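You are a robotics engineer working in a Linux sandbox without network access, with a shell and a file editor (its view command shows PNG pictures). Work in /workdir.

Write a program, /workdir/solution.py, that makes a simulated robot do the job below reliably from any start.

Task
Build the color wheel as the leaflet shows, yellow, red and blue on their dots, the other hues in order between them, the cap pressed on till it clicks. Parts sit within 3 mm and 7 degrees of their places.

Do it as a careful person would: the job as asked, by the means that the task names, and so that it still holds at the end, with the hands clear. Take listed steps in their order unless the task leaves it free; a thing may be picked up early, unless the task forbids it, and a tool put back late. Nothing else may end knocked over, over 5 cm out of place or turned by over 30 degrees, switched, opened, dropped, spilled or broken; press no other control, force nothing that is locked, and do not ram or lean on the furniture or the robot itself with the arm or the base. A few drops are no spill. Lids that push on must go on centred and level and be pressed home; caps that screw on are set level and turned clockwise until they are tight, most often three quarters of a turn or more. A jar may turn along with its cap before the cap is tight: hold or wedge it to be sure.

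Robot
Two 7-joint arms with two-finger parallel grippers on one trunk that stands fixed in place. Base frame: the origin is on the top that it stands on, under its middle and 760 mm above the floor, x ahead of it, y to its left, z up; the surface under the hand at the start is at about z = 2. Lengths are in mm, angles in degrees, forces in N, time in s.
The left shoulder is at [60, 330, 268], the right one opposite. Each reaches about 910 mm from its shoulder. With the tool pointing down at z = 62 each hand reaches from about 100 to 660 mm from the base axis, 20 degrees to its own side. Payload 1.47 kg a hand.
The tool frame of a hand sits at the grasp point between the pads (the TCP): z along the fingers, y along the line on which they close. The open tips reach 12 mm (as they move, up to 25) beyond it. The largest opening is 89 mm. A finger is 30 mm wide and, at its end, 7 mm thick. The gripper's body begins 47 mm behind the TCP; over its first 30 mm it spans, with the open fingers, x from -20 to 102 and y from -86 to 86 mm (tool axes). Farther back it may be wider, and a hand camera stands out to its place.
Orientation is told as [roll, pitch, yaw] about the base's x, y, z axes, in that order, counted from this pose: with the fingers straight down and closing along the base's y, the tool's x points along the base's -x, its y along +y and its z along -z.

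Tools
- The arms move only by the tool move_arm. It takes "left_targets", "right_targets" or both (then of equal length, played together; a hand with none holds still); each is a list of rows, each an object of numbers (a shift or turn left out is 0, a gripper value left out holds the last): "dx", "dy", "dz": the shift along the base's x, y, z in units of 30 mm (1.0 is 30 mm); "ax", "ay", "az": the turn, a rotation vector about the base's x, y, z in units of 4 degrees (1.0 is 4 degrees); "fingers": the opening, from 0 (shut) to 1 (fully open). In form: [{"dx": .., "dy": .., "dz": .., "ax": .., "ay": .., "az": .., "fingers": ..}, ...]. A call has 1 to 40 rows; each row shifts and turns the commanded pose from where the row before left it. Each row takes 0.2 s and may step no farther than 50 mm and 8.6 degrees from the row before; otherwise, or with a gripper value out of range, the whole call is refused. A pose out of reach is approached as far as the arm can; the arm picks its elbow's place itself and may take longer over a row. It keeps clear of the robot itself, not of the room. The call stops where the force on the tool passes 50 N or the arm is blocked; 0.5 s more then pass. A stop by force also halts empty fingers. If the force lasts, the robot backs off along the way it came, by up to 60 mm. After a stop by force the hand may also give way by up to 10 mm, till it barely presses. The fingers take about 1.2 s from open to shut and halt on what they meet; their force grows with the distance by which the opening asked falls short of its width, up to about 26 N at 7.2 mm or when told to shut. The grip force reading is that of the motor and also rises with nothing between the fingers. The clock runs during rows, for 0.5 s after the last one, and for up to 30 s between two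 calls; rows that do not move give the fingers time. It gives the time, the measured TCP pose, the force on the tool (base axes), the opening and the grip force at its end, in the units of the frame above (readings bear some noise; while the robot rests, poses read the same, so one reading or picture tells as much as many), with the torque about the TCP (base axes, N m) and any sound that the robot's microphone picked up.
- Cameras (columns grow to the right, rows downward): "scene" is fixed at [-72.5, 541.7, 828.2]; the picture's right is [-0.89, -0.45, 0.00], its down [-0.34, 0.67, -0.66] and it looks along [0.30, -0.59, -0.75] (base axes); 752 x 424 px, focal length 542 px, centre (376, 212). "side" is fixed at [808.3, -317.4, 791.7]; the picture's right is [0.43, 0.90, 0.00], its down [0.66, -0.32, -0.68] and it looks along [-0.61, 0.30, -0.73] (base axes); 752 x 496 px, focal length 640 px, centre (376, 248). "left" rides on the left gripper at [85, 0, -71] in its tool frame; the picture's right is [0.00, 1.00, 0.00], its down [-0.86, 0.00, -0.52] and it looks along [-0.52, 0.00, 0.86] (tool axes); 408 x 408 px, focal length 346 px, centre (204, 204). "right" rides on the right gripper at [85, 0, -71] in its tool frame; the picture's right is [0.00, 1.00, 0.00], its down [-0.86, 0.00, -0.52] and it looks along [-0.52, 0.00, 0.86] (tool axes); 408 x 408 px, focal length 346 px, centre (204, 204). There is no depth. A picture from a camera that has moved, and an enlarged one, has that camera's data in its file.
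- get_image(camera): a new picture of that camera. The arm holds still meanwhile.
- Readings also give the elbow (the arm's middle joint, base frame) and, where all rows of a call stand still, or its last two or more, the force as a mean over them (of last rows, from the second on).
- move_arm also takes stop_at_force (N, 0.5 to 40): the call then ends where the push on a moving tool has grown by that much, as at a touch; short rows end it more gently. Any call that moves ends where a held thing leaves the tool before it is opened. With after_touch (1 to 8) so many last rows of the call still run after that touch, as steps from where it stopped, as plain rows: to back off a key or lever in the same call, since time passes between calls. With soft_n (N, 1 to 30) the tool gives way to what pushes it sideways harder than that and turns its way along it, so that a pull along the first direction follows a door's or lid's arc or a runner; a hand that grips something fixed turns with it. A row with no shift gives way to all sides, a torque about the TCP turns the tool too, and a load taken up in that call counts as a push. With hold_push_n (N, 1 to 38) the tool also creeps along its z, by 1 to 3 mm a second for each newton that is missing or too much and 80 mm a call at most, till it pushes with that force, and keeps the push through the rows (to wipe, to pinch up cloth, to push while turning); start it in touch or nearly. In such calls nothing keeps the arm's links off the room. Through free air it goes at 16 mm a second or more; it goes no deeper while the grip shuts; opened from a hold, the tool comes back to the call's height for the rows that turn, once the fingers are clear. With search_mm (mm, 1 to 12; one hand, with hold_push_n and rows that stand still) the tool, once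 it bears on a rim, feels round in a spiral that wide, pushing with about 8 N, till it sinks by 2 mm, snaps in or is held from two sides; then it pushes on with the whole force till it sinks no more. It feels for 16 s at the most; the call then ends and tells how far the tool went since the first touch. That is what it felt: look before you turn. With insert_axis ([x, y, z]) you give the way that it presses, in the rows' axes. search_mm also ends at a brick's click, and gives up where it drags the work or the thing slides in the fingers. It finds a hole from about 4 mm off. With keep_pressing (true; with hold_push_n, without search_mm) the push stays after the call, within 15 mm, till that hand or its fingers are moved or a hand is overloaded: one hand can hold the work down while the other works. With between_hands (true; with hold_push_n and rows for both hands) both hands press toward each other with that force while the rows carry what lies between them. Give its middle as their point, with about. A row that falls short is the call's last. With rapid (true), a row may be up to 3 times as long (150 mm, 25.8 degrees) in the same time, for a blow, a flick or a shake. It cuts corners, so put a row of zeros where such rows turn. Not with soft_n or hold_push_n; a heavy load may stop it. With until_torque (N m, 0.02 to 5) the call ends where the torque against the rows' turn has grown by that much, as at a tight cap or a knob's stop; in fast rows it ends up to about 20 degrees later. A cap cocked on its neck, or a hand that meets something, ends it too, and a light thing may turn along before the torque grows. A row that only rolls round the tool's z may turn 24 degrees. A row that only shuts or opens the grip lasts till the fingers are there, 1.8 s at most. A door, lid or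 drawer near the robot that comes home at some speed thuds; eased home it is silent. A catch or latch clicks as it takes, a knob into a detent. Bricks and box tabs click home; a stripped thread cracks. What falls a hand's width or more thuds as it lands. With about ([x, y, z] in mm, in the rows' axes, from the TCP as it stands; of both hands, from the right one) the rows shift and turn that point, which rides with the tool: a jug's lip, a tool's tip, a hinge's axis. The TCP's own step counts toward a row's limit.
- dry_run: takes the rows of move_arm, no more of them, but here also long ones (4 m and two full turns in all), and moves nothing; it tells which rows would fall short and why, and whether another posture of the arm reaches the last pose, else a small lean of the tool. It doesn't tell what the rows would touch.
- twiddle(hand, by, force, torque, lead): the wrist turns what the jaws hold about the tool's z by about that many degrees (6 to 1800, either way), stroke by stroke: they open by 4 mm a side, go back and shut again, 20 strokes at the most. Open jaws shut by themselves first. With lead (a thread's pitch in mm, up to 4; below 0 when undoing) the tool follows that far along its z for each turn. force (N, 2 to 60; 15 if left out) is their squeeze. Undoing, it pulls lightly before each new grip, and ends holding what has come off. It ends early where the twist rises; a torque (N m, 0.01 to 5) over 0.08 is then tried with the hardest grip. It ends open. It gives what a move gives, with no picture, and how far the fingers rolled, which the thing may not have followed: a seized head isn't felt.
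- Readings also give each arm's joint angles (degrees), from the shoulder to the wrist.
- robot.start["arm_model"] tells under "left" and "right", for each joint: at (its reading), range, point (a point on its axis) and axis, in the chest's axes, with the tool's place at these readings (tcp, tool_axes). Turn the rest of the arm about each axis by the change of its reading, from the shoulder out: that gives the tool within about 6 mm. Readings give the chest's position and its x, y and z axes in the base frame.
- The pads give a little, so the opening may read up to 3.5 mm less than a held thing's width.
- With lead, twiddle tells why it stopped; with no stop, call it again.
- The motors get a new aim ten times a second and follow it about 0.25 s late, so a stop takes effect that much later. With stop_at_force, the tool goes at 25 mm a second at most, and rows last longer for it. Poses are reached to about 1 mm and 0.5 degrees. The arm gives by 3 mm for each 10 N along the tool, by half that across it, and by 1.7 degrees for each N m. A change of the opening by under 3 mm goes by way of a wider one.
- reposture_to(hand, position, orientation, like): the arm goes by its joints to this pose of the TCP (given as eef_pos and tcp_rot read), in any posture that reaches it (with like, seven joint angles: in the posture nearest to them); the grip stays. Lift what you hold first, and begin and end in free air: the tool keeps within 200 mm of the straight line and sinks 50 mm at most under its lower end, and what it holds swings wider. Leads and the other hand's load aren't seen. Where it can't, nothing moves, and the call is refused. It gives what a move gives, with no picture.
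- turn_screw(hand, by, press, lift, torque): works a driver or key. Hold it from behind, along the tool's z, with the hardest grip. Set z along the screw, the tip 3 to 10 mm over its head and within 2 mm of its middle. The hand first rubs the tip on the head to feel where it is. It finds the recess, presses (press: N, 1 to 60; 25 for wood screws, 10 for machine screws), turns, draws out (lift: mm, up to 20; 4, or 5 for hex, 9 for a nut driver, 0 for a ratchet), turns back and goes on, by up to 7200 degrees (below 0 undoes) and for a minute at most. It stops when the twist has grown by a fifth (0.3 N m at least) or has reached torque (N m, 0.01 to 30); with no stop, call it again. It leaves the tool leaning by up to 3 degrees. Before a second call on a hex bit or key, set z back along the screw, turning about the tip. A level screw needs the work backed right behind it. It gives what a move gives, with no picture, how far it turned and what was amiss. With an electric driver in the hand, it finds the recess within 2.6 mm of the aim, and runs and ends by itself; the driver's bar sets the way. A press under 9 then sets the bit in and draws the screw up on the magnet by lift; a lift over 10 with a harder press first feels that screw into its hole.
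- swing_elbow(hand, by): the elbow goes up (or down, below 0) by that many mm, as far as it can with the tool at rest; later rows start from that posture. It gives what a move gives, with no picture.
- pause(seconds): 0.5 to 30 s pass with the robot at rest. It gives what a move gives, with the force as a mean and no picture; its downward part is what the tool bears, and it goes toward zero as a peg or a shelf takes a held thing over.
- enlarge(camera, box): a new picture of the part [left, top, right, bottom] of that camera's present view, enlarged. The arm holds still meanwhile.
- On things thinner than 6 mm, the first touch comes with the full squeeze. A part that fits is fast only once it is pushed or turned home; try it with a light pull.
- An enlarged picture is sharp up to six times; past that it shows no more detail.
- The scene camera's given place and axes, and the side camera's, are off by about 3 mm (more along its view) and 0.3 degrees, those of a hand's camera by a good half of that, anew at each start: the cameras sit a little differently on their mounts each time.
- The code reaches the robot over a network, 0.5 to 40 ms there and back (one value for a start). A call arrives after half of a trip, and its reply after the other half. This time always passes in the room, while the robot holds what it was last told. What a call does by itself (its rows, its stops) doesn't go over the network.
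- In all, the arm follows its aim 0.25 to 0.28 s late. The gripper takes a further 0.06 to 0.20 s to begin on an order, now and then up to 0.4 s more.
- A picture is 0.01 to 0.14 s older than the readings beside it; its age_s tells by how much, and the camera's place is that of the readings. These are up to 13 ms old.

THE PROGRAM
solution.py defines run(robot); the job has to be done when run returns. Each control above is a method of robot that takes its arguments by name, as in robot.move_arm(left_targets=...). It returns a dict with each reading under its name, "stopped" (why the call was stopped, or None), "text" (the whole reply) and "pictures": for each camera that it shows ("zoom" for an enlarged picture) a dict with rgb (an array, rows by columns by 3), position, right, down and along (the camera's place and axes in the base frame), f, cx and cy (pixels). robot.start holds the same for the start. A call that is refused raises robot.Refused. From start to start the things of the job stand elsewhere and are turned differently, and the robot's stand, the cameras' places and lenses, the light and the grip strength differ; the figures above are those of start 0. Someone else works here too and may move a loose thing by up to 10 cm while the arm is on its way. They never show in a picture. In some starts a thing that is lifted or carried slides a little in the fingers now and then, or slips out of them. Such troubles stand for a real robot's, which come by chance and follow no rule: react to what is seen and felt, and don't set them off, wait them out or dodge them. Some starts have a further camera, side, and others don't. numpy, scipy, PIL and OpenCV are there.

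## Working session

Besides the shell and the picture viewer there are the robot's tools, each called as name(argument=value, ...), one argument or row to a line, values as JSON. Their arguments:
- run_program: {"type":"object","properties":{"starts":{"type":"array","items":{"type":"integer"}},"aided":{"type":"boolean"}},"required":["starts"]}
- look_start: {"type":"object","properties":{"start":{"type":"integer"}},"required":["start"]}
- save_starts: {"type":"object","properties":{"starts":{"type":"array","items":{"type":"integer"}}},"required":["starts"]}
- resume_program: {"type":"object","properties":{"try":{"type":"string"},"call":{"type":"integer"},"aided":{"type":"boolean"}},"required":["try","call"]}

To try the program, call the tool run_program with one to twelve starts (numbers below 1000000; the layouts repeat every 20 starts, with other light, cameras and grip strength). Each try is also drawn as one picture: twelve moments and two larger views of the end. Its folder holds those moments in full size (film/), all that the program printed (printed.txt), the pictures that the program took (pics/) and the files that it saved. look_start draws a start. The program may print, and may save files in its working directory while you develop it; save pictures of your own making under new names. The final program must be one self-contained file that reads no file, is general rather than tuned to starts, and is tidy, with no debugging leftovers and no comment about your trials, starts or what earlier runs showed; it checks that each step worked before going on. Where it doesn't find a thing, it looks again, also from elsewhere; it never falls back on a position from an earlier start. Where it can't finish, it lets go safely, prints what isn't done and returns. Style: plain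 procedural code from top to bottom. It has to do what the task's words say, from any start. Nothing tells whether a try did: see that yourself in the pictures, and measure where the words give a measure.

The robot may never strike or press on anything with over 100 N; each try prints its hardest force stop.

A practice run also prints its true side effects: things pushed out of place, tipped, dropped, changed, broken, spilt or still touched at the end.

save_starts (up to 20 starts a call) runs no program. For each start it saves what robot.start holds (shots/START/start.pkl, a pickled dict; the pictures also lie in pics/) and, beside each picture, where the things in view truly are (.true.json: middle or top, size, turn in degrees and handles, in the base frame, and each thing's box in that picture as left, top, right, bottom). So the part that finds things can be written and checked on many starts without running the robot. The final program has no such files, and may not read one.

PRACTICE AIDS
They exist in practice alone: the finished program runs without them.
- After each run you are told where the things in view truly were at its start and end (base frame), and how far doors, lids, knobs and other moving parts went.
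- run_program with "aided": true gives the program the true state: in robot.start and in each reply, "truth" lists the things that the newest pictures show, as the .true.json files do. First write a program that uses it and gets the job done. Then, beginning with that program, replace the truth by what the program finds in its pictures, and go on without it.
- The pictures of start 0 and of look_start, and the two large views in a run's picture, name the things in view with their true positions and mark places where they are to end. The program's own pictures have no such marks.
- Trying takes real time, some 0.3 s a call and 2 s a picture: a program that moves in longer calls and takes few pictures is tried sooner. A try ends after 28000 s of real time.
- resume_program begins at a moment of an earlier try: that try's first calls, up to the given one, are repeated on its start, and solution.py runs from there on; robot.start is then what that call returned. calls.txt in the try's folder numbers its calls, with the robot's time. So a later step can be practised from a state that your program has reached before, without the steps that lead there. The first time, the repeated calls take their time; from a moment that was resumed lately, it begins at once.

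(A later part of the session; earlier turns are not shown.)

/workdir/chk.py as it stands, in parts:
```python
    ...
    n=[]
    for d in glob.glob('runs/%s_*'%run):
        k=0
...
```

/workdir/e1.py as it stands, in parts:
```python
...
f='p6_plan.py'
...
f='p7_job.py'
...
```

run_program(
  starts=[144,145,146,147,148,149,150,151,152,153,154,155],
  aided=false,
)

```text
start 144: the program ran to its end; ended at 1150 s after 783 calls; force stops 0; side effects: none; picture: runs/035_start144/film.png
truly, at the start (base frame, mm): color wheel base middle [266.0, -88.0, 35.0], turned -92.0 degrees; yellow tile middle [267.0, 165.0, 23.0], turned -90.0 degrees; amber tile middle [325.0, 110.0, 21.0], turned -98.0 degrees; orange tile middle [209.0, 220.0, 23.0], turned 90.0 degrees; vermilion tile middle [329.0, 295.0, 21.0], turned -5.0 degrees; red tile middle [216.0, 72.0, 20.0], turned -97.0 degrees; magenta tile middle [325.0, 220.0, 21.0], turned -105.0 degrees; violet tile middle [209.0, 275.0, 23.0], turned -90.0 degrees; indigo tile middle [267.0, 220.0, 21.0], turned -98.0 degrees; blue tile middle [325.0, 165.0, 23.0], turned 80.0 degrees; teal tile middle [209.0, 165.0, 21.0], turned -80.0 degrees; green tile middle [267.0, 110.0, 23.0], turned 90.0 degrees; lime tile middle [267.0, 314.0, 18.0], turned 139.0 degrees; yellow center piece middle [257.0, -354.0, 23.0], turned -88.0 degrees; red center piece middle [320.0, -307.0, 23.0], turned -93.0 degrees; blue center piece middle [191.0, -284.0, 23.0], turned -90.0 degrees
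truly, at the end (base frame, mm): color wheel base middle [265.0, -87.0, 35.0], turned -92.0 degrees; yellow tile middle [332.0, -89.0, 33.0], turned -91.0 degrees; amber tile middle [322.0, -122.0, 31.0], turned -122.0 degrees; orange tile middle [297.0, -146.0, 33.0], turned -152.0 degrees; vermilion tile middle [263.0, -155.0, 31.0], turned 178.0 degrees; red tile middle [231.0, -144.0, 33.0], turned 148.0 degrees; magenta tile middle [207.0, -119.0, 31.0], turned 118.0 degrees; violet tile middle [198.0, -85.0, 33.0], turned 88.0 degrees; indigo tile middle [208.0, -52.0, 31.0], turned 59.0 degrees; blue tile middle [233.0, -29.0, 33.0], turned 28.0 degrees; teal tile middle [267.0, -21.0, 31.0], turned -1.0 degrees; green tile middle [300.0, -30.0, 33.0], turned -32.0 degrees; lime tile middle [324.0, -55.0, 31.0], turned -61.0 degrees; yellow center piece middle [295.0, -89.0, 33.0], turned -92.0 degrees; red center piece middle [250.0, -112.0, 33.0], turned 149.0 degrees; blue center piece middle [251.0, -61.0, 33.0], turned 28.0 degrees
The color wheel is built.

start 145: the program ran to its end; ended at 1132 s after 774 calls; force stops 0; side effects: none; picture: runs/035_start145/film.png
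truly, at the start (base frame, mm): color wheel base middle [229.0, 39.0, 34.0], turned 171.0 degrees; yellow tile middle [267.0, 265.0, 23.0], turned -90.0 degrees; amber tile middle [317.0, 184.0, 21.0], turned 95.0 degrees; orange tile middle [209.0, 320.0, 23.0], turned 90.0 degrees; vermilion tile middle [325.0, 375.0, 21.0], turned -80.0 degrees; red tile middle [207.0, 173.0, 20.0], turned -13.0 degrees; magenta tile middle [325.0, 320.0, 21.0], turned -105.0 degrees; violet tile middle [209.0, 375.0, 23.0], turned -90.0 degrees; indigo tile middle [267.0, 320.0, 21.0], turned -98.0 degrees; blue tile middle [333.0, 237.0, 23.0], turned -173.0 degrees; teal tile middle [209.0, 265.0, 21.0], turned -80.0 degrees; green tile middle [267.0, 210.0, 23.0], turned 90.0 degrees; lime tile middle [267.0, 375.0, 21.0], turned 80.0 degrees; yellow center piece middle [265.0, -213.0, 23.0], turned -90.0 degrees; red center piece middle [323.0, -213.0, 23.0], turned -90.0 degrees; blue center piece middle [179.0, -197.0, 23.0], turned 28.0 degrees
truly, at the end (base frame, mm): color wheel base middle [228.0, 40.0, 34.0], turned 171.0 degrees; yellow tile middle [218.0, -26.0, 32.0], turned 171.0 degrees; amber tile middle [187.0, -12.0, 30.0], turned 141.0 degrees; orange tile middle [166.0, 15.0, 31.0], turned 112.0 degrees; vermilion tile middle [162.0, 49.0, 29.0], turned 81.0 degrees; red tile middle [176.0, 82.0, 31.0], turned 51.0 degrees; magenta tile middle [204.0, 102.0, 30.0], turned 21.0 degrees; violet tile middle [239.0, 106.0, 32.0], turned -9.0 degrees; indigo tile middle [270.0, 92.0, 31.0], turned -39.0 degrees; blue tile middle [290.0, 64.0, 33.0], turned -69.0 degrees; teal tile middle [295.0, 29.0, 31.0], turned -99.0 degrees; green tile middle [281.0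, -2.0, 33.0], turned -128.0 degrees; lime tile middle [253.0, -23.0, 31.0], turned -159.0 degrees; yellow center piece middle [223.0, 10.0, 32.0], turned 171.0 degrees; red center piece middle [205.0, 58.0, 31.0], turned 51.0 degrees; blue center piece middle [256.0, 51.0, 32.0], turned -68.0 degrees
The color wheel is built.

start 146: the program ran to its end; ended at 1198 s after 811 calls; force stops 0; side effects: none; picture: runs/035_start146/film.png
truly, at the start (base frame, mm): color wheel base middle [230.0, 4.0, 34.0], turned -169.0 degrees; yellow tile middle [267.0, 265.0, 23.0], turned -90.0 degrees; amber tile middle [325.0, 210.0, 21.0], turned -98.0 degrees; orange tile middle [209.0, 320.0, 23.0], turned 90.0 degrees; vermilion tile middle [341.0, 413.0, 19.0], turned -86.0 degrees; red tile middle [209.0, 210.0, 23.0], turned -105.0 degrees; magenta tile middle [325.0, 320.0, 21.0], turned -105.0 degrees; violet tile middle [164.0, 385.0, 19.0], turned 75.0 degrees; indigo tile middle [267.0, 320.0, 21.0], turned -98.0 degrees; blue tile middle [325.0, 265.0, 23.0], turned 80.0 degrees; teal tile middle [209.0, 265.0, 21.0], turned -80.0 degrees; green tile middle [267.0, 210.0, 23.0], turned 90.0 degrees; lime tile middle [267.0, 375.0, 21.0], turned 80.0 degrees; yellow center piece middle [265.0, -213.0, 23.0], turned -90.0 degrees; red center piece middle [323.0, -213.0, 23.0], turned -90.0 degrees; blue center piece middle [170.0, -207.0, 20.0], turned 81.0 degrees
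truly, at the end (base frame, mm): color wheel base middle [230.0, 4.0, 34.0], turned -169.0 degrees; yellow tile middle [242.0, -62.0, 32.0], turned -169.0 degrees; amber tile middle [208.0, -60.0, 30.0], turned 161.0 degrees; orange tile middle [179.0, -40.0, 31.0], turned 131.0 degrees; vermilion tile middle [164.0, -10.0, 29.0], turned 101.0 degrees; red tile middle [166.0, 26.0, 31.0], turned 71.0 degrees; magenta tile middle [185.0, 54.0, 30.0], turned 41.0 degrees; violet tile middle [216.0, 69.0, 32.0], turned 11.0 degrees; indigo tile middle [251.0, 67.0, 31.0], turned -19.0 degrees; blue tile middle [280.0, 48.0, 33.0], turned -49.0 degrees; teal tile middle [295.0, 17.0, 31.0], turned -79.0 degrees; green tile middle [293.0, -18.0, 33.0], turned -109.0 degrees; lime tile middle [273.0, -47.0, 31.0], turned -139.0 degrees; yellow center piece middle [236.0, -26.0, 32.0], turned -169.0 degrees; red center piece middle [201.0, 14.0, 31.0], turned 71.0 degrees; blue center piece middle [252.0, 24.0, 32.0], turned -49.0 degrees
The color wheel is built.

start 147: the program ran to its end; ended at 1301 s after 883 calls; force stops 0; side effects: none; picture: runs/035_start147/film.png
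truly, at the start (base frame, mm): color wheel base middle [243.0, -23.0, 35.0], turned -80.0 degrees; yellow tile middle [267.0, 265.0, 23.0], turned -90.0 degrees; amber tile middle [325.0, 210.0, 21.0], turned -98.0 degrees; orange tile middle [165.0, 330.0, 18.0], turned -89.0 degrees; vermilion tile middle [325.0, 375.0, 21.0], turned -80.0 degrees; red tile middle [167.0, 190.0, 19.0], turned -71.0 degrees; magenta tile middle [325.0, 320.0, 21.0], turned -105.0 degrees; violet tile middle [200.0, 397.0, 23.0], turned -6.0 degrees; indigo tile middle [267.0, 320.0, 21.0], turned -98.0 degrees; blue tile middle [325.0, 265.0, 23.0], turned 80.0 degrees; teal tile middle [209.0, 265.0, 21.0], turned -80.0 degrees; green tile middle [267.0, 210.0, 23.0], turned 90.0 degrees; lime tile middle [267.0, 375.0, 21.0], turned 80.0 degrees; yellow center piece middle [265.0, -213.0, 23.0], turned -90.0 degrees; red center piece middle [323.0, -213.0, 23.0], turned -90.0 degrees; blue center piece middle [182.0, -207.0, 23.0], turned 108.0 degrees
truly, at the end (base frame, mm): color wheel base middle [244.0, -23.0, 35.0], turned -80.0 degrees; yellow tile middle [310.0, -11.0, 33.0], turned -80.0 degrees; amber tile middle [307.0, -45.0, 31.0], turned -110.0 degrees; orange tile middle [287.0, -74.0, 33.0], turned -139.0 degrees; vermilion tile middle [256.0, -88.0, 31.0], turned -170.0 degrees; red tile middle [221.0, -86.0, 33.0], turned 160.0 degrees; magenta tile middle [193.0, -66.0, 31.0], turned 130.0 degrees; violet tile middle [178.0, -34.0, 33.0], turned 100.0 degrees; indigo tile middle [181.0, 0.0, 31.0], turned 70.0 degrees; blue tile middle [201.0, 28.0, 33.0], turned 40.0 degrees; teal tile middle [233.0, 43.0, 31.0], turned 10.0 degrees; green tile middle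 [267.0, 40.0, 33.0], turned -20.0 degrees; lime tile middle [295.0, 21.0, 31.0], turned -50.0 degrees; yellow center piece middle [273.0, -17.0, 33.0], turned -80.0 degrees; red center piece middle [234.0, -51.0, 33.0], turned 160.0 degrees; blue center piece middle [225.0, 0.0, 33.0], turned 41.0 degrees
The color wheel is built.

start 148: the program ran to its end; ended at 1175 s after 813 calls; force stops 0; side effects: none; picture: runs/035_start148/film.png
truly, at the start (base frame, mm): color wheel base middle [263.0, -17.0, 35.0], turned 3.0 degrees; yellow tile middle [267.0, 265.0, 23.0], turned -90.0 degrees; amber tile middle [341.0, 186.0, 21.0], turned -128.0 degrees; orange tile middle [209.0, 320.0, 23.0], turned 90.0 degrees; vermilion tile middle [325.0, 375.0, 21.0], turned -80.0 degrees; red tile middle [209.0, 210.0, 23.0], turned -105.0 degrees; magenta tile middle [325.0, 320.0, 21.0], turned -105.0 degrees; violet tile middle [179.0, 391.0, 23.0], turned -70.0 degrees; indigo tile middle [267.0, 320.0, 21.0], turned -98.0 degrees; blue tile middle [325.0, 265.0, 23.0], turned 80.0 degrees; teal tile middle [209.0, 265.0, 21.0], turned -80.0 degrees; green tile middle [267.0, 210.0, 23.0], turned 90.0 degrees; lime tile middle [267.0, 375.0, 21.0], turned 80.0 degrees; yellow center piece middle [265.0, -213.0, 23.0], turned -90.0 degrees; red center piece middle [326.0, -170.0, 23.0], turned 78.0 degrees; blue center piece middle [207.0, -213.0, 23.0], turned -90.0 degrees
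truly, at the end (base frame, mm): color wheel base middle [263.0, -16.0, 35.0], turned 3.0 degrees; yellow tile middle [259.0, 51.0, 33.0], turned 3.0 degrees; amber tile middle [293.0, 44.0, 31.0], turned -26.0 degrees; orange tile middle [318.0, 21.0, 33.0], turned -57.0 degrees; vermilion tile middle [330.0, -12.0, 31.0], turned -86.0 degrees; red tile middle [323.0, -46.0, 33.0], turned -117.0 degrees; magenta tile middle [300.0, -71.0, 31.0], turned -147.0 degrees; violet tile middle [267.0, -82.0, 33.0], turned -177.0 degrees; indigo tile middle [232.0, -76.0, 31.0], turned 153.0 degrees; blue tile middle [207.0, -52.0, 33.0], turned 123.0 degrees; teal tile middle [196.0, -21.0, 31.0], turned 93.0 degrees; green tile middle [202.0, 14.0, 33.0], turned 63.0 degrees; lime tile middle [226.0, 39.0, 31.0], turned 33.0 degrees; yellow center piece middle [261.0, 13.0, 33.0], turned 3.0 degrees; red center piece middle [290.0, -29.0, 33.0], turned -117.0 degrees; blue center piece middle [238.0, -33.0, 33.0], turned 123.0 degrees
The color wheel is built.

start 149: the program ran to its end; ended at 1323 s after 864 calls; force stops 0; side effects: none; picture: runs/035_start149/film.png
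truly, at the start (base frame, mm): color wheel base middle [240.0, -69.0, 34.0], turned -179.0 degrees; yellow tile middle [267.0, 165.0, 23.0], turned -90.0 degrees; amber tile middle [333.0, 95.0, 21.0], turned 25.0 degrees; orange tile middle [209.0, 220.0, 23.0], turned 90.0 degrees; vermilion tile middle [325.0, 275.0, 21.0], turned -80.0 degrees; red tile middle [209.0, 110.0, 23.0], turned -105.0 degrees; magenta tile middle [325.0, 220.0, 21.0], turned -105.0 degrees; violet tile middle [213.0, 294.0, 23.0], turned 175.0 degrees; indigo tile middle [267.0, 220.0, 21.0], turned -98.0 degrees; blue tile middle [325.0, 165.0, 23.0], turned 80.0 degrees; teal tile middle [209.0, 165.0, 21.0], turned -80.0 degrees; green tile middle [267.0, 110.0, 23.0], turned 90.0 degrees; lime tile middle [267.0, 275.0, 21.0], turned 80.0 degrees; yellow center piece middle [265.0, -290.0, 23.0], turned -94.0 degrees; red center piece middle [322.0, -294.0, 23.0], turned -94.0 degrees; blue center piece middle [179.0, -274.0, 23.0], turned -150.0 degrees
truly, at the end (base frame, mm): color wheel base middle [240.0, -69.0, 34.0], turned -179.0 degrees; yellow tile middle [241.0, -137.0, 32.0], turned -179.0 degrees; amber tile middle [206.0, -128.0, 30.0], turned 151.0 degrees; orange tile middle [182.0, -103.0, 31.0], turned 121.0 degrees; vermilion tile middle [173.0, -71.0, 29.0], turned 91.0 degrees; red tile middle [182.0, -37.0, 31.0], turned 60.0 degrees; magenta tile middle [206.0, -11.0, 30.0], turned 30.0 degrees; violet tile middle [240.0, -2.0, 32.0], turned 1.0 degrees; indigo tile middle [273.0, -11.0, 31.0], turned -29.0 degrees; blue tile middle [297.0, -35.0, 33.0], turned -59.0 degrees; teal tile middle [307.0, -69.0, 31.0], turned -89.0 degrees; green tile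 middle [298.0, -102.0, 33.0], turned -120.0 degrees; lime tile middle [274.0, -127.0, 31.0], turned -149.0 degrees; yellow center piece middle [240.0, -99.0, 32.0], turned -179.0 degrees; red center piece middle [213.0, -54.0, 31.0], turned 61.0 degrees; blue center piece middle [265.0, -54.0, 32.0], turned -60.0 degrees
The color wheel is built.

start 150: the program ran to its end; ended at 1185 s after 835 calls; force stops 0; side effects: none; picture: runs/035_start150/film.png
truly, at the start (base frame, mm): color wheel base middle [267.0, -90.0, 35.0], turned -90.0 degrees; yellow tile middle [267.0, 165.0, 23.0], turned -90.0 degrees; amber tile middle [325.0, 110.0, 21.0], turned -98.0 degrees; orange tile middle [209.0, 220.0, 23.0], turned 90.0 degrees; vermilion tile middle [325.0, 275.0, 21.0], turned -80.0 degrees; red tile middle [169.0, 96.0, 20.0], turned 67.0 degrees; magenta tile middle [325.0, 220.0, 21.0], turned -105.0 degrees; violet tile middle [209.0, 275.0, 23.0], turned -90.0 degrees; indigo tile middle [267.0, 220.0, 21.0], turned -98.0 degrees; blue tile middle [325.0, 165.0, 23.0], turned 80.0 degrees; teal tile middle [209.0, 165.0, 21.0], turned -80.0 degrees; green tile middle [267.0, 110.0, 23.0], turned 90.0 degrees; lime tile middle [267.0, 275.0, 21.0], turned 80.0 degrees; yellow center piece middle [265.0, -313.0, 23.0], turned -90.0 degrees; red center piece middle [323.0, -313.0, 23.0], turned -90.0 degrees; blue center piece middle [178.0, -266.0, 23.0], turned 107.0 degrees
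truly, at the end (base frame, mm): color wheel base middle [267.0, -91.0, 35.0], turned -90.0 degrees; yellow tile middle [334.0, -90.0, 33.0], turned -90.0 degrees; amber tile middle [325.0, -124.0, 31.0], turned -119.0 degrees; orange tile middle [301.0, -148.0, 33.0], turned -150.0 degrees; vermilion tile middle [267.0, -157.0, 31.0], turned -180.0 degrees; red tile middle [233.0, -148.0, 33.0], turned 150.0 degrees; magenta tile middle [209.0, -124.0, 31.0], turned 120.0 degrees; violet tile middle [201.0, -91.0, 33.0], turned 90.0 degrees; indigo tile middle [209.0, -56.0, 31.0], turned 60.0 degrees; blue tile middle [234.0, -32.0, 33.0], turned 30.0 degrees; teal tile middle [268.0, -24.0, 31.0], turned 0.0 degrees; green tile middle [300.0, -32.0, 33.0], turned -30.0 degrees; lime tile middle [325.0, -57.0, 31.0], turned -60.0 degrees; yellow center piece middle [297.0, -91.0, 33.0], turned -90.0 degrees; red center piece middle [253.0, -117.0, 33.0], turned 150.0 degrees; blue center piece middle [252.0, -65.0, 33.0], turned 30.0 degrees
The color wheel is built.

start 151: the program ran to its end; ended at 1126 s after 773 calls; force stops 0; side effects: none; picture: runs/035_start151/film.png
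truly, at the start (base frame, mm): color wheel base middle [235.0, -33.0, 35.0], turned -106.0 degrees; yellow tile middle [267.0, 216.0, 23.0], turned -90.0 degrees; amber tile middle [325.0, 161.0, 21.0], turned -98.0 degrees; orange tile middle [183.0, 270.0, 23.0], turned -15.0 degrees; vermilion tile middle [335.0, 366.0, 17.0], turned 144.0 degrees; red tile middle [211.0, 119.0, 19.0], turned -60.0 degrees; magenta tile middle [325.0, 271.0, 21.0], turned -105.0 degrees; violet tile middle [180.0, 365.0, 19.0], turned 161.0 degrees; indigo tile middle [267.0, 271.0, 21.0], turned -98.0 degrees; blue tile middle [325.0, 215.0, 23.0], turned 80.0 degrees; teal tile middle [209.0, 215.0, 21.0], turned -80.0 degrees; green tile middle [267.0, 161.0, 23.0], turned 90.0 degrees; lime tile middle [275.0, 344.0, 21.0], turned -94.0 degrees; yellow center piece middle [252.0, -250.0, 23.0], turned -95.0 degrees; red center piece middle [317.0, -242.0, 23.0], turned 67.0 degrees; blue center piece middle [173.0, -268.0, 23.0], turned 82.0 degrees
truly, at the end (base frame, mm): color wheel base middle [235.0, -33.0, 35.0], turned -106.0 degrees; yellow tile middle [299.0, -51.0, 33.0], turned -106.0 degrees; amber tile middle [282.0, -81.0, 31.0], turned -135.0 degrees; orange tile middle [252.0, -97.0, 33.0], turned -166.0 degrees; vermilion tile middle [217.0, -97.0, 31.0], turned 164.0 degrees; red tile middle [188.0, -79.0, 32.0], turned 134.0 degrees; magenta tile middle [170.0, -49.0, 31.0], turned 105.0 degrees; violet tile middle [171.0, -15.0, 32.0], turned 74.0 degrees; indigo tile middle [188.0, 15.0, 31.0], turned 44.0 degrees; blue tile middle [218.0, 32.0, 33.0], turned 14.0 degrees; teal tile middle [253.0, 32.0, 31.0], turned -16.0 degrees; green tile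 middle [283.0, 14.0, 33.0], turned -46.0 degrees; lime tile middle [299.0, -16.0, 31.0], turned -75.0 degrees; yellow center piece middle [264.0, -41.0, 33.0], turned -106.0 degrees; red center piece middle [214.0, -53.0, 33.0], turned 135.0 degrees; blue center piece middle [228.0, -4.0, 33.0], turned 14.0 degrees
The color wheel is built.

start 152: the program ran to its end; ended at 1124 s after 781 calls; force stops 0; side effects: none; picture: runs/035_start152/film.png
truly, at the start (base frame, mm): color wheel base middle [267.0, 2.0, 35.0], turned -90.0 degrees; yellow tile middle [267.0, 265.0, 23.0], turned -90.0 degrees; amber tile middle [325.0, 210.0, 21.0], turned -98.0 degrees; orange tile middle [209.0, 320.0, 23.0], turned 90.0 degrees; vermilion tile middle [325.0, 375.0, 21.0], turned -80.0 degrees; red tile middle [209.0, 210.0, 23.0], turned -105.0 degrees; magenta tile middle [325.0, 320.0, 21.0], turned -105.0 degrees; violet tile middle [165.0, 377.0, 18.0], turned -174.0 degrees; indigo tile middle [267.0, 320.0, 21.0], turned -98.0 degrees; blue tile middle [325.0, 265.0, 23.0], turned 80.0 degrees; teal tile middle [209.0, 265.0, 21.0], turned -80.0 degrees; green tile middle [267.0, 210.0, 23.0], turned 90.0 degrees; lime tile middle [267.0, 375.0, 21.0], turned 80.0 degrees; yellow center piece middle [265.0, -213.0, 23.0], turned -90.0 degrees; red center piece middle [325.0, -148.0, 21.0], turned -79.0 degrees; blue center piece middle [207.0, -213.0, 23.0], turned -90.0 degrees
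truly, at the end (base frame, mm): color wheel base middle [267.0, 2.0, 35.0], turned -90.0 degrees; yellow tile middle [334.0, 2.0, 33.0], turned -90.0 degrees; amber tile middle [325.0, -31.0, 31.0], turned -120.0 degrees; orange tile middle [300.0, -56.0, 33.0], turned -150.0 degrees; vermilion tile middle [267.0, -64.0, 31.0], turned 180.0 degrees; red tile middle [234.0, -56.0, 33.0], turned 150.0 degrees; magenta tile middle [210.0, -31.0, 31.0], turned 120.0 degrees; violet tile middle [200.0, 2.0, 33.0], turned 90.0 degrees; indigo tile middle [209.0, 35.0, 31.0], turned 59.0 degrees; blue tile middle [234.0, 60.0, 33.0], turned 31.0 degrees; teal tile middle [267.0, 69.0, 31.0], turned 0.0 degrees; green tile middle [300.0, 60.0, 33.0], turned -30.0 degrees; lime tile middle [325.0, 35.0, 31.0], turned -60.0 degrees; yellow center piece middle [297.0, 1.0, 33.0], turned -90.0 degrees; red center piece middle [252.0, -24.0, 33.0], turned 150.0 degrees; blue center piece middle [252.0, 28.0, 33.0], turned 30.0 degrees
The color wheel is built.

start 153: the program ran to its end; ended at 1197 s after 814 calls; force stops 0; side effects: none; picture: runs/035_start153/film.png
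truly, at the start (base frame, mm): color wheel base middle [222.0, 22.0, 34.0], turned 97.0 degrees; yellow tile middle [267.0, 265.0, 23.0], turned -90.0 degrees; amber tile middle [332.0, 186.0, 21.0], turned -127.0 degrees; orange tile middle [179.0, 327.0, 23.0], turned -178.0 degrees; vermilion tile middle [334.0, 389.0, 21.0], turned 18.0 degrees; red tile middle [209.0, 210.0, 23.0], turned -105.0 degrees; magenta tile middle [325.0, 320.0, 21.0], turned -105.0 degrees; violet tile middle [182.0, 414.0, 20.0], turned 154.0 degrees; indigo tile middle [267.0, 320.0, 21.0], turned -98.0 degrees; blue tile middle [325.0, 265.0, 23.0], turned 80.0 degrees; teal tile middle [209.0, 265.0, 21.0], turned -80.0 degrees; green tile middle [267.0, 210.0, 23.0], turned 90.0 degrees; lime tile middle [267.0, 375.0, 21.0], turned 80.0 degrees; yellow center piece middle [262.0, -199.0, 23.0], turned -91.0 degrees; red center piece middle [320.0, -200.0, 23.0], turned -91.0 degrees; blue center piece middle [167.0, -198.0, 20.0], turned -86.0 degrees
truly, at the end (base frame, mm): color wheel base middle [222.0, 22.0, 34.0], turned 97.0 degrees; yellow tile middle [155.0, 14.0, 30.0], turned 97.0 degrees; amber tile middle [160.0, 48.0, 29.0], turned 67.0 degrees; orange tile middle [182.0, 76.0, 31.0], turned 37.0 degrees; vermilion tile middle [214.0, 88.0, 30.0], turned 7.0 degrees; red tile middle [247.0, 84.0, 32.0], turned -23.0 degrees; magenta tile middle [275.0, 62.0, 31.0], turned -54.0 degrees; violet tile middle [288.0, 31.0, 33.0], turned -83.0 degrees; indigo tile middle [283.0, -4.0, 31.0], turned -113.0 degrees; blue tile middle [262.0, -31.0, 32.0], turned -143.0 degrees; teal tile middle [230.0, -45.0, 30.0], turned -174.0 degrees; green tile middle [196.0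, -39.0, 31.0], turned 157.0 degrees; lime tile middle [168.0, -18.0, 29.0], turned 127.0 degrees; yellow center piece middle [192.0, 19.0, 31.0], turned 97.0 degrees; red center piece middle [233.0, 50.0, 32.0], turned -23.0 degrees; blue center piece middle [240.0, -2.0, 32.0], turned -143.0 degrees
The color wheel is built.

start 154: the program ran to its end; ended at 1324 s after 879 calls; force stops 0; side effects: none; picture: runs/035_start154/film.png
truly, at the start (base frame, mm): color wheel base middle [220.0, -60.0, 34.0], turned 70.0 degrees; yellow tile middle [267.0, 165.0, 23.0], turned -90.0 degrees; amber tile middle [325.0, 111.0, 21.0], turned -98.0 degrees; orange tile middle [209.0, 220.0, 23.0], turned 90.0 degrees; vermilion tile middle [325.0, 275.0, 21.0], turned -80.0 degrees; red tile middle [209.0, 111.0, 23.0], turned -105.0 degrees; magenta tile middle [325.0, 221.0, 21.0], turned -105.0 degrees; violet tile middle [162.0, 280.0, 18.0], turned 104.0 degrees; indigo tile middle [267.0, 221.0, 21.0], turned -98.0 degrees; blue tile middle [325.0, 165.0, 23.0], turned 80.0 degrees; teal tile middle [209.0, 165.0, 21.0], turned -80.0 degrees; green tile middle [267.0, 110.0, 23.0], turned 90.0 degrees; lime tile middle [267.0, 316.0, 17.0], turned 118.0 degrees; yellow center piece middle [262.0, -274.0, 23.0], turned 92.0 degrees; red center piece middle [328.0, -240.0, 20.0], turned -92.0 degrees; blue center piece middle [170.0, -304.0, 21.0], turned 140.0 degrees
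truly, at the end (base frame, mm): color wheel base middle [219.0, -60.0, 34.0], turned 70.0 degrees; yellow tile middle [156.0, -36.0, 30.0], turned 70.0 degrees; amber tile middle [176.0, -9.0, 29.0], turned 39.0 degrees; orange tile middle [207.0, 7.0, 31.0], turned 10.0 degrees; vermilion tile middle [243.0, 3.0, 30.0], turned -20.0 degrees; red tile middle [271.0, -17.0, 32.0], turned -50.0 degrees; magenta tile middle [284.0, -48.0, 31.0], turned -80.0 degrees; violet tile middle [282.0, -83.0, 33.0], turned -110.0 degrees; indigo tile middle [262.0, -111.0, 31.0], turned -141.0 degrees; blue tile middle [229.0, -126.0, 32.0], turned -170.0 degrees; teal tile middle [196.0, -122.0, 30.0], turned 160.0 degrees; green tile middle [168.0, -102.0, 31.0], turned 130.0 degrees; lime tile middle [153.0, -71.0, 29.0], turned 100.0 degrees; yellow center piece middle [191.0, -49.0, 31.0], turned 69.0 degrees; red center piece middle [242.0, -41.0, 32.0], turned -50.0 degrees; blue center piece middle [223.0, -89.0, 32.0], turned -170.0 degrees
The color wheel is built.

start 155: the program ran to its end; ended at 1327 s after 885 calls; force stops 0; side effects: none; picture: runs/035_start155/film.png
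truly, at the start (base frame, mm): color wheel base middle [267.0, 60.0, 35.0], turned -90.0 degrees; yellow tile middle [267.0, 316.0, 23.0], turned -90.0 degrees; amber tile middle [339.0, 251.0, 21.0], turned 119.0 degrees; orange tile middle [209.0, 371.0, 23.0], turned 90.0 degrees; vermilion tile middle [325.0, 425.0, 21.0], turned -80.0 degrees; red tile middle [183.0, 219.0, 19.0], turned -53.0 degrees; magenta tile middle [325.0, 371.0, 21.0], turned -105.0 degrees; violet tile middle [189.0, 438.0, 23.0], turned -42.0 degrees; indigo tile middle [267.0, 371.0, 21.0], turned -98.0 degrees; blue tile middle [325.0, 315.0, 23.0], turned 80.0 degrees; teal tile middle [209.0, 315.0, 21.0], turned -80.0 degrees; green tile middle [267.0, 261.0, 23.0], turned 90.0 degrees; lime tile middle [259.0, 462.0, 19.0], turned 39.0 degrees; yellow center piece middle [265.0, -163.0, 23.0], turned -90.0 degrees; red center piece middle [303.0, -80.0, 15.0], turned 17.0 degrees; blue center piece middle [207.0, -163.0, 23.0], turned -90.0 degrees
truly, at the end (base frame, mm): color wheel base middle [267.0, 60.0, 35.0], turned -90.0 degrees; yellow tile middle [334.0, 60.0, 33.0], turned -90.0 degrees; amber tile middle [325.0, 27.0, 31.0], turned -120.0 degrees; orange tile middle [300.0, 3.0, 33.0], turned -151.0 degrees; vermilion tile middle [267.0, -6.0, 31.0], turned 180.0 degrees; red tile middle [233.0, 3.0, 33.0], turned 150.0 degrees; magenta tile middle [209.0, 27.0, 31.0], turned 119.0 degrees; violet tile middle [200.0, 61.0, 33.0], turned 90.0 degrees; indigo tile middle [209.0, 94.0, 31.0], turned 60.0 degrees; blue tile middle [234.0, 118.0, 33.0], turned 30.0 degrees; teal tile middle [267.0, 127.0, 31.0], turned -1.0 degrees; green tile middle [300.0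, 118.0, 33.0], turned -31.0 degrees; lime tile middle [325.0, 94.0, 31.0], turned -60.0 degrees; yellow center piece middle [297.0, 60.0, 33.0], turned -90.0 degrees; red center piece middle [252.0, 35.0, 33.0], turned 150.0 degrees; blue center piece middle [252.0, 86.0, 33.0], turned 30.0 degrees
The color wheel is built.
```

```bash
cd /workdir && cp solution.py secured_035.py && sync && ls runs/035_start144 runs/035_start144/film | head -40; ls runs/035_start144/pics | wc -l; ls runs/035_start144/pics | tail -12; tail -5 runs/035_start144/calls.txt | cut -c1-250; grep -c snap runs/035_start*/calls.txt
```

```text
runs/035_start144:
calls.txt
film
film.png
pics
printed.txt
solution.py

runs/035_start144/film:
00_0s.png
01_38s.png
02_81s.png
03_140s.png
04_203s.png
05_286s.png
06_395s.png
07_547s.png
08_752s.png
09_880s.png
10_1031s.png
11_1150s.png
362
811_zoom.json
811_zoom.png
821_zoom.json
821_zoom.png
824_zoom.json
824_zoom.png
827_right.json
827_right.png
830_right.json
830_right.png
833_right.json
833_right.png
779 1142.5 s move_arm
780 1142.6 s get_image
781 1146.3 s reposture_to
782 1148.2 s reposture_to
783 1149.7 s move_arm
runs/035_start144/calls.txt:0
runs/035_start145/calls.txt:0
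runs/035_start146/calls.txt:0
runs/035_start147/calls.txt:0
runs/035_start148/calls.txt:0
runs/035_start149/calls.txt:0
runs/035_start150/calls.txt:0
runs/035_start151/calls.txt:0
runs/035_start152/calls.txt:0
runs/035_start153/calls.txt:0
runs/035_start154/calls.txt:0
runs/035_start155/calls.txt:0
```

View /workdir/runs/035_start144/film.png

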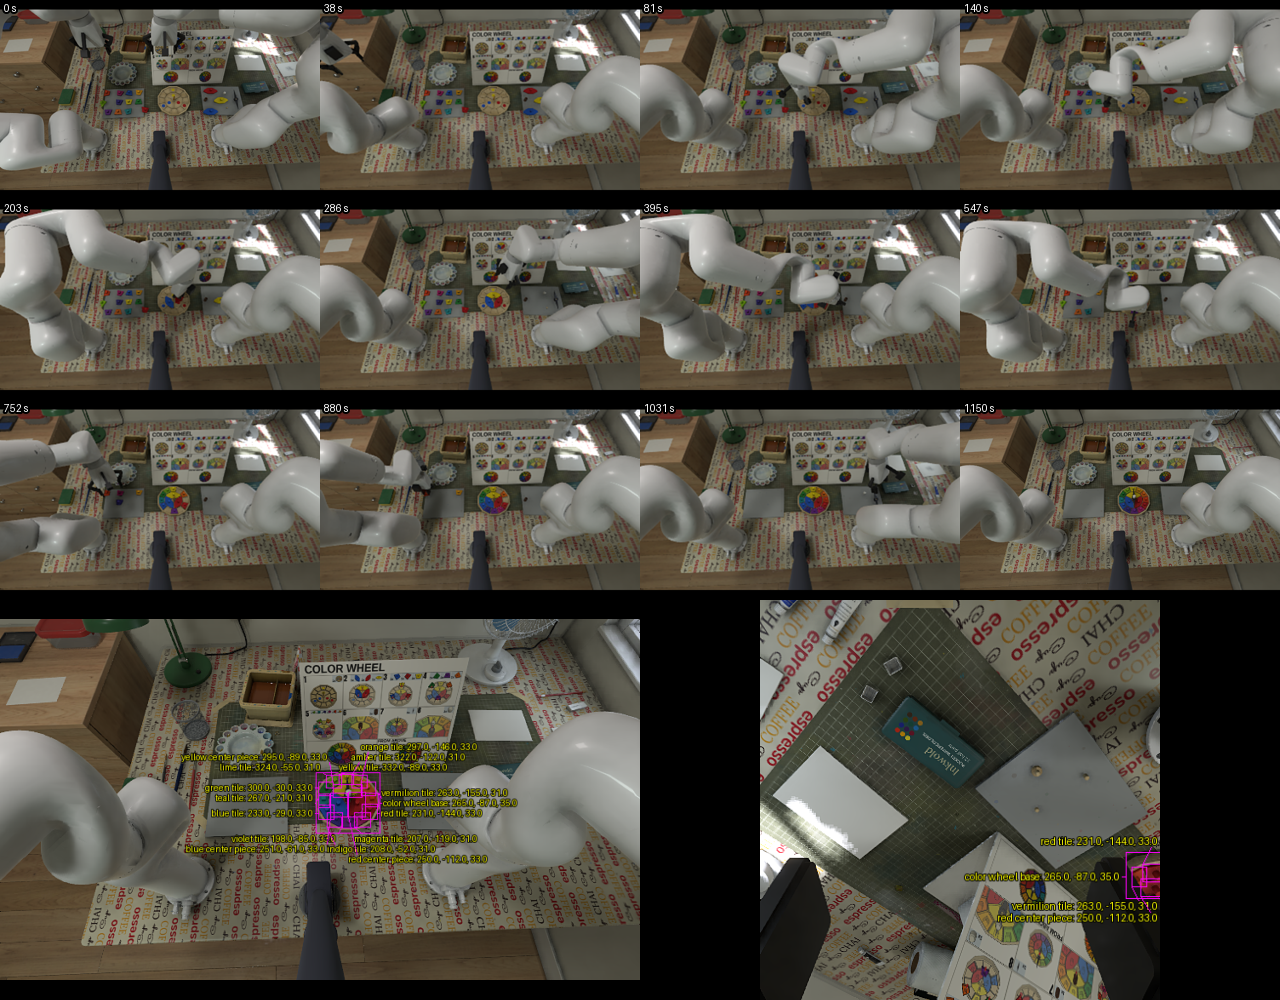

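```bash
cd /workdir && cat runs/035_start144/pics/833_right.json; cat > ends.py <<'EOF'
# ends.py RUN: last close view of the wheel in each try
import sys,glob,json,cv2,numpy as np
ims=[]
for d in sorted(glob.glob('runs/%s_*'%sys.argv[1]),key=lambda s:int(s.split('start')[1])):
    fs=sorted([f for f in glob.glob(d+'/pics/*.png') if 'zoom' not in f],key=lambda f:int(f.split('/')[-1].split('_')[0]))
    im=cv2.imread(fs[-int(sys.argv[2]) if len(sys.argv)>2 else -1])[44:364,44:364]
    im=(255*(im/255.)**.75).astype(np.uint8); im=cv2.resize(im,(400,400),interpolation=cv2.INTER_CUBIC)
    cv2.putText(im,d.split('start')[1],(3,16),0,.6,(0,255,255),2); ims.append(im)
while len(ims)%4: ims.append(0*ims[0])
cv2.imwrite('v/a.png',np.vstack([np.hstack(ims[i:i+4]) for i in range(0,len(ims),4)]))
EOF
python ends.py 035
```

```text
{"position": [360.8, -141.1, 208.2], "right": [-0.5016, -0.8651, 0.0016], "down": [-0.7401, 0.43, 0.517], "along": [-0.448, 0.2582, -0.856], "f": 345.5, "cx": 204.0, "cy": 204.0, "age_s": 0.079}
```

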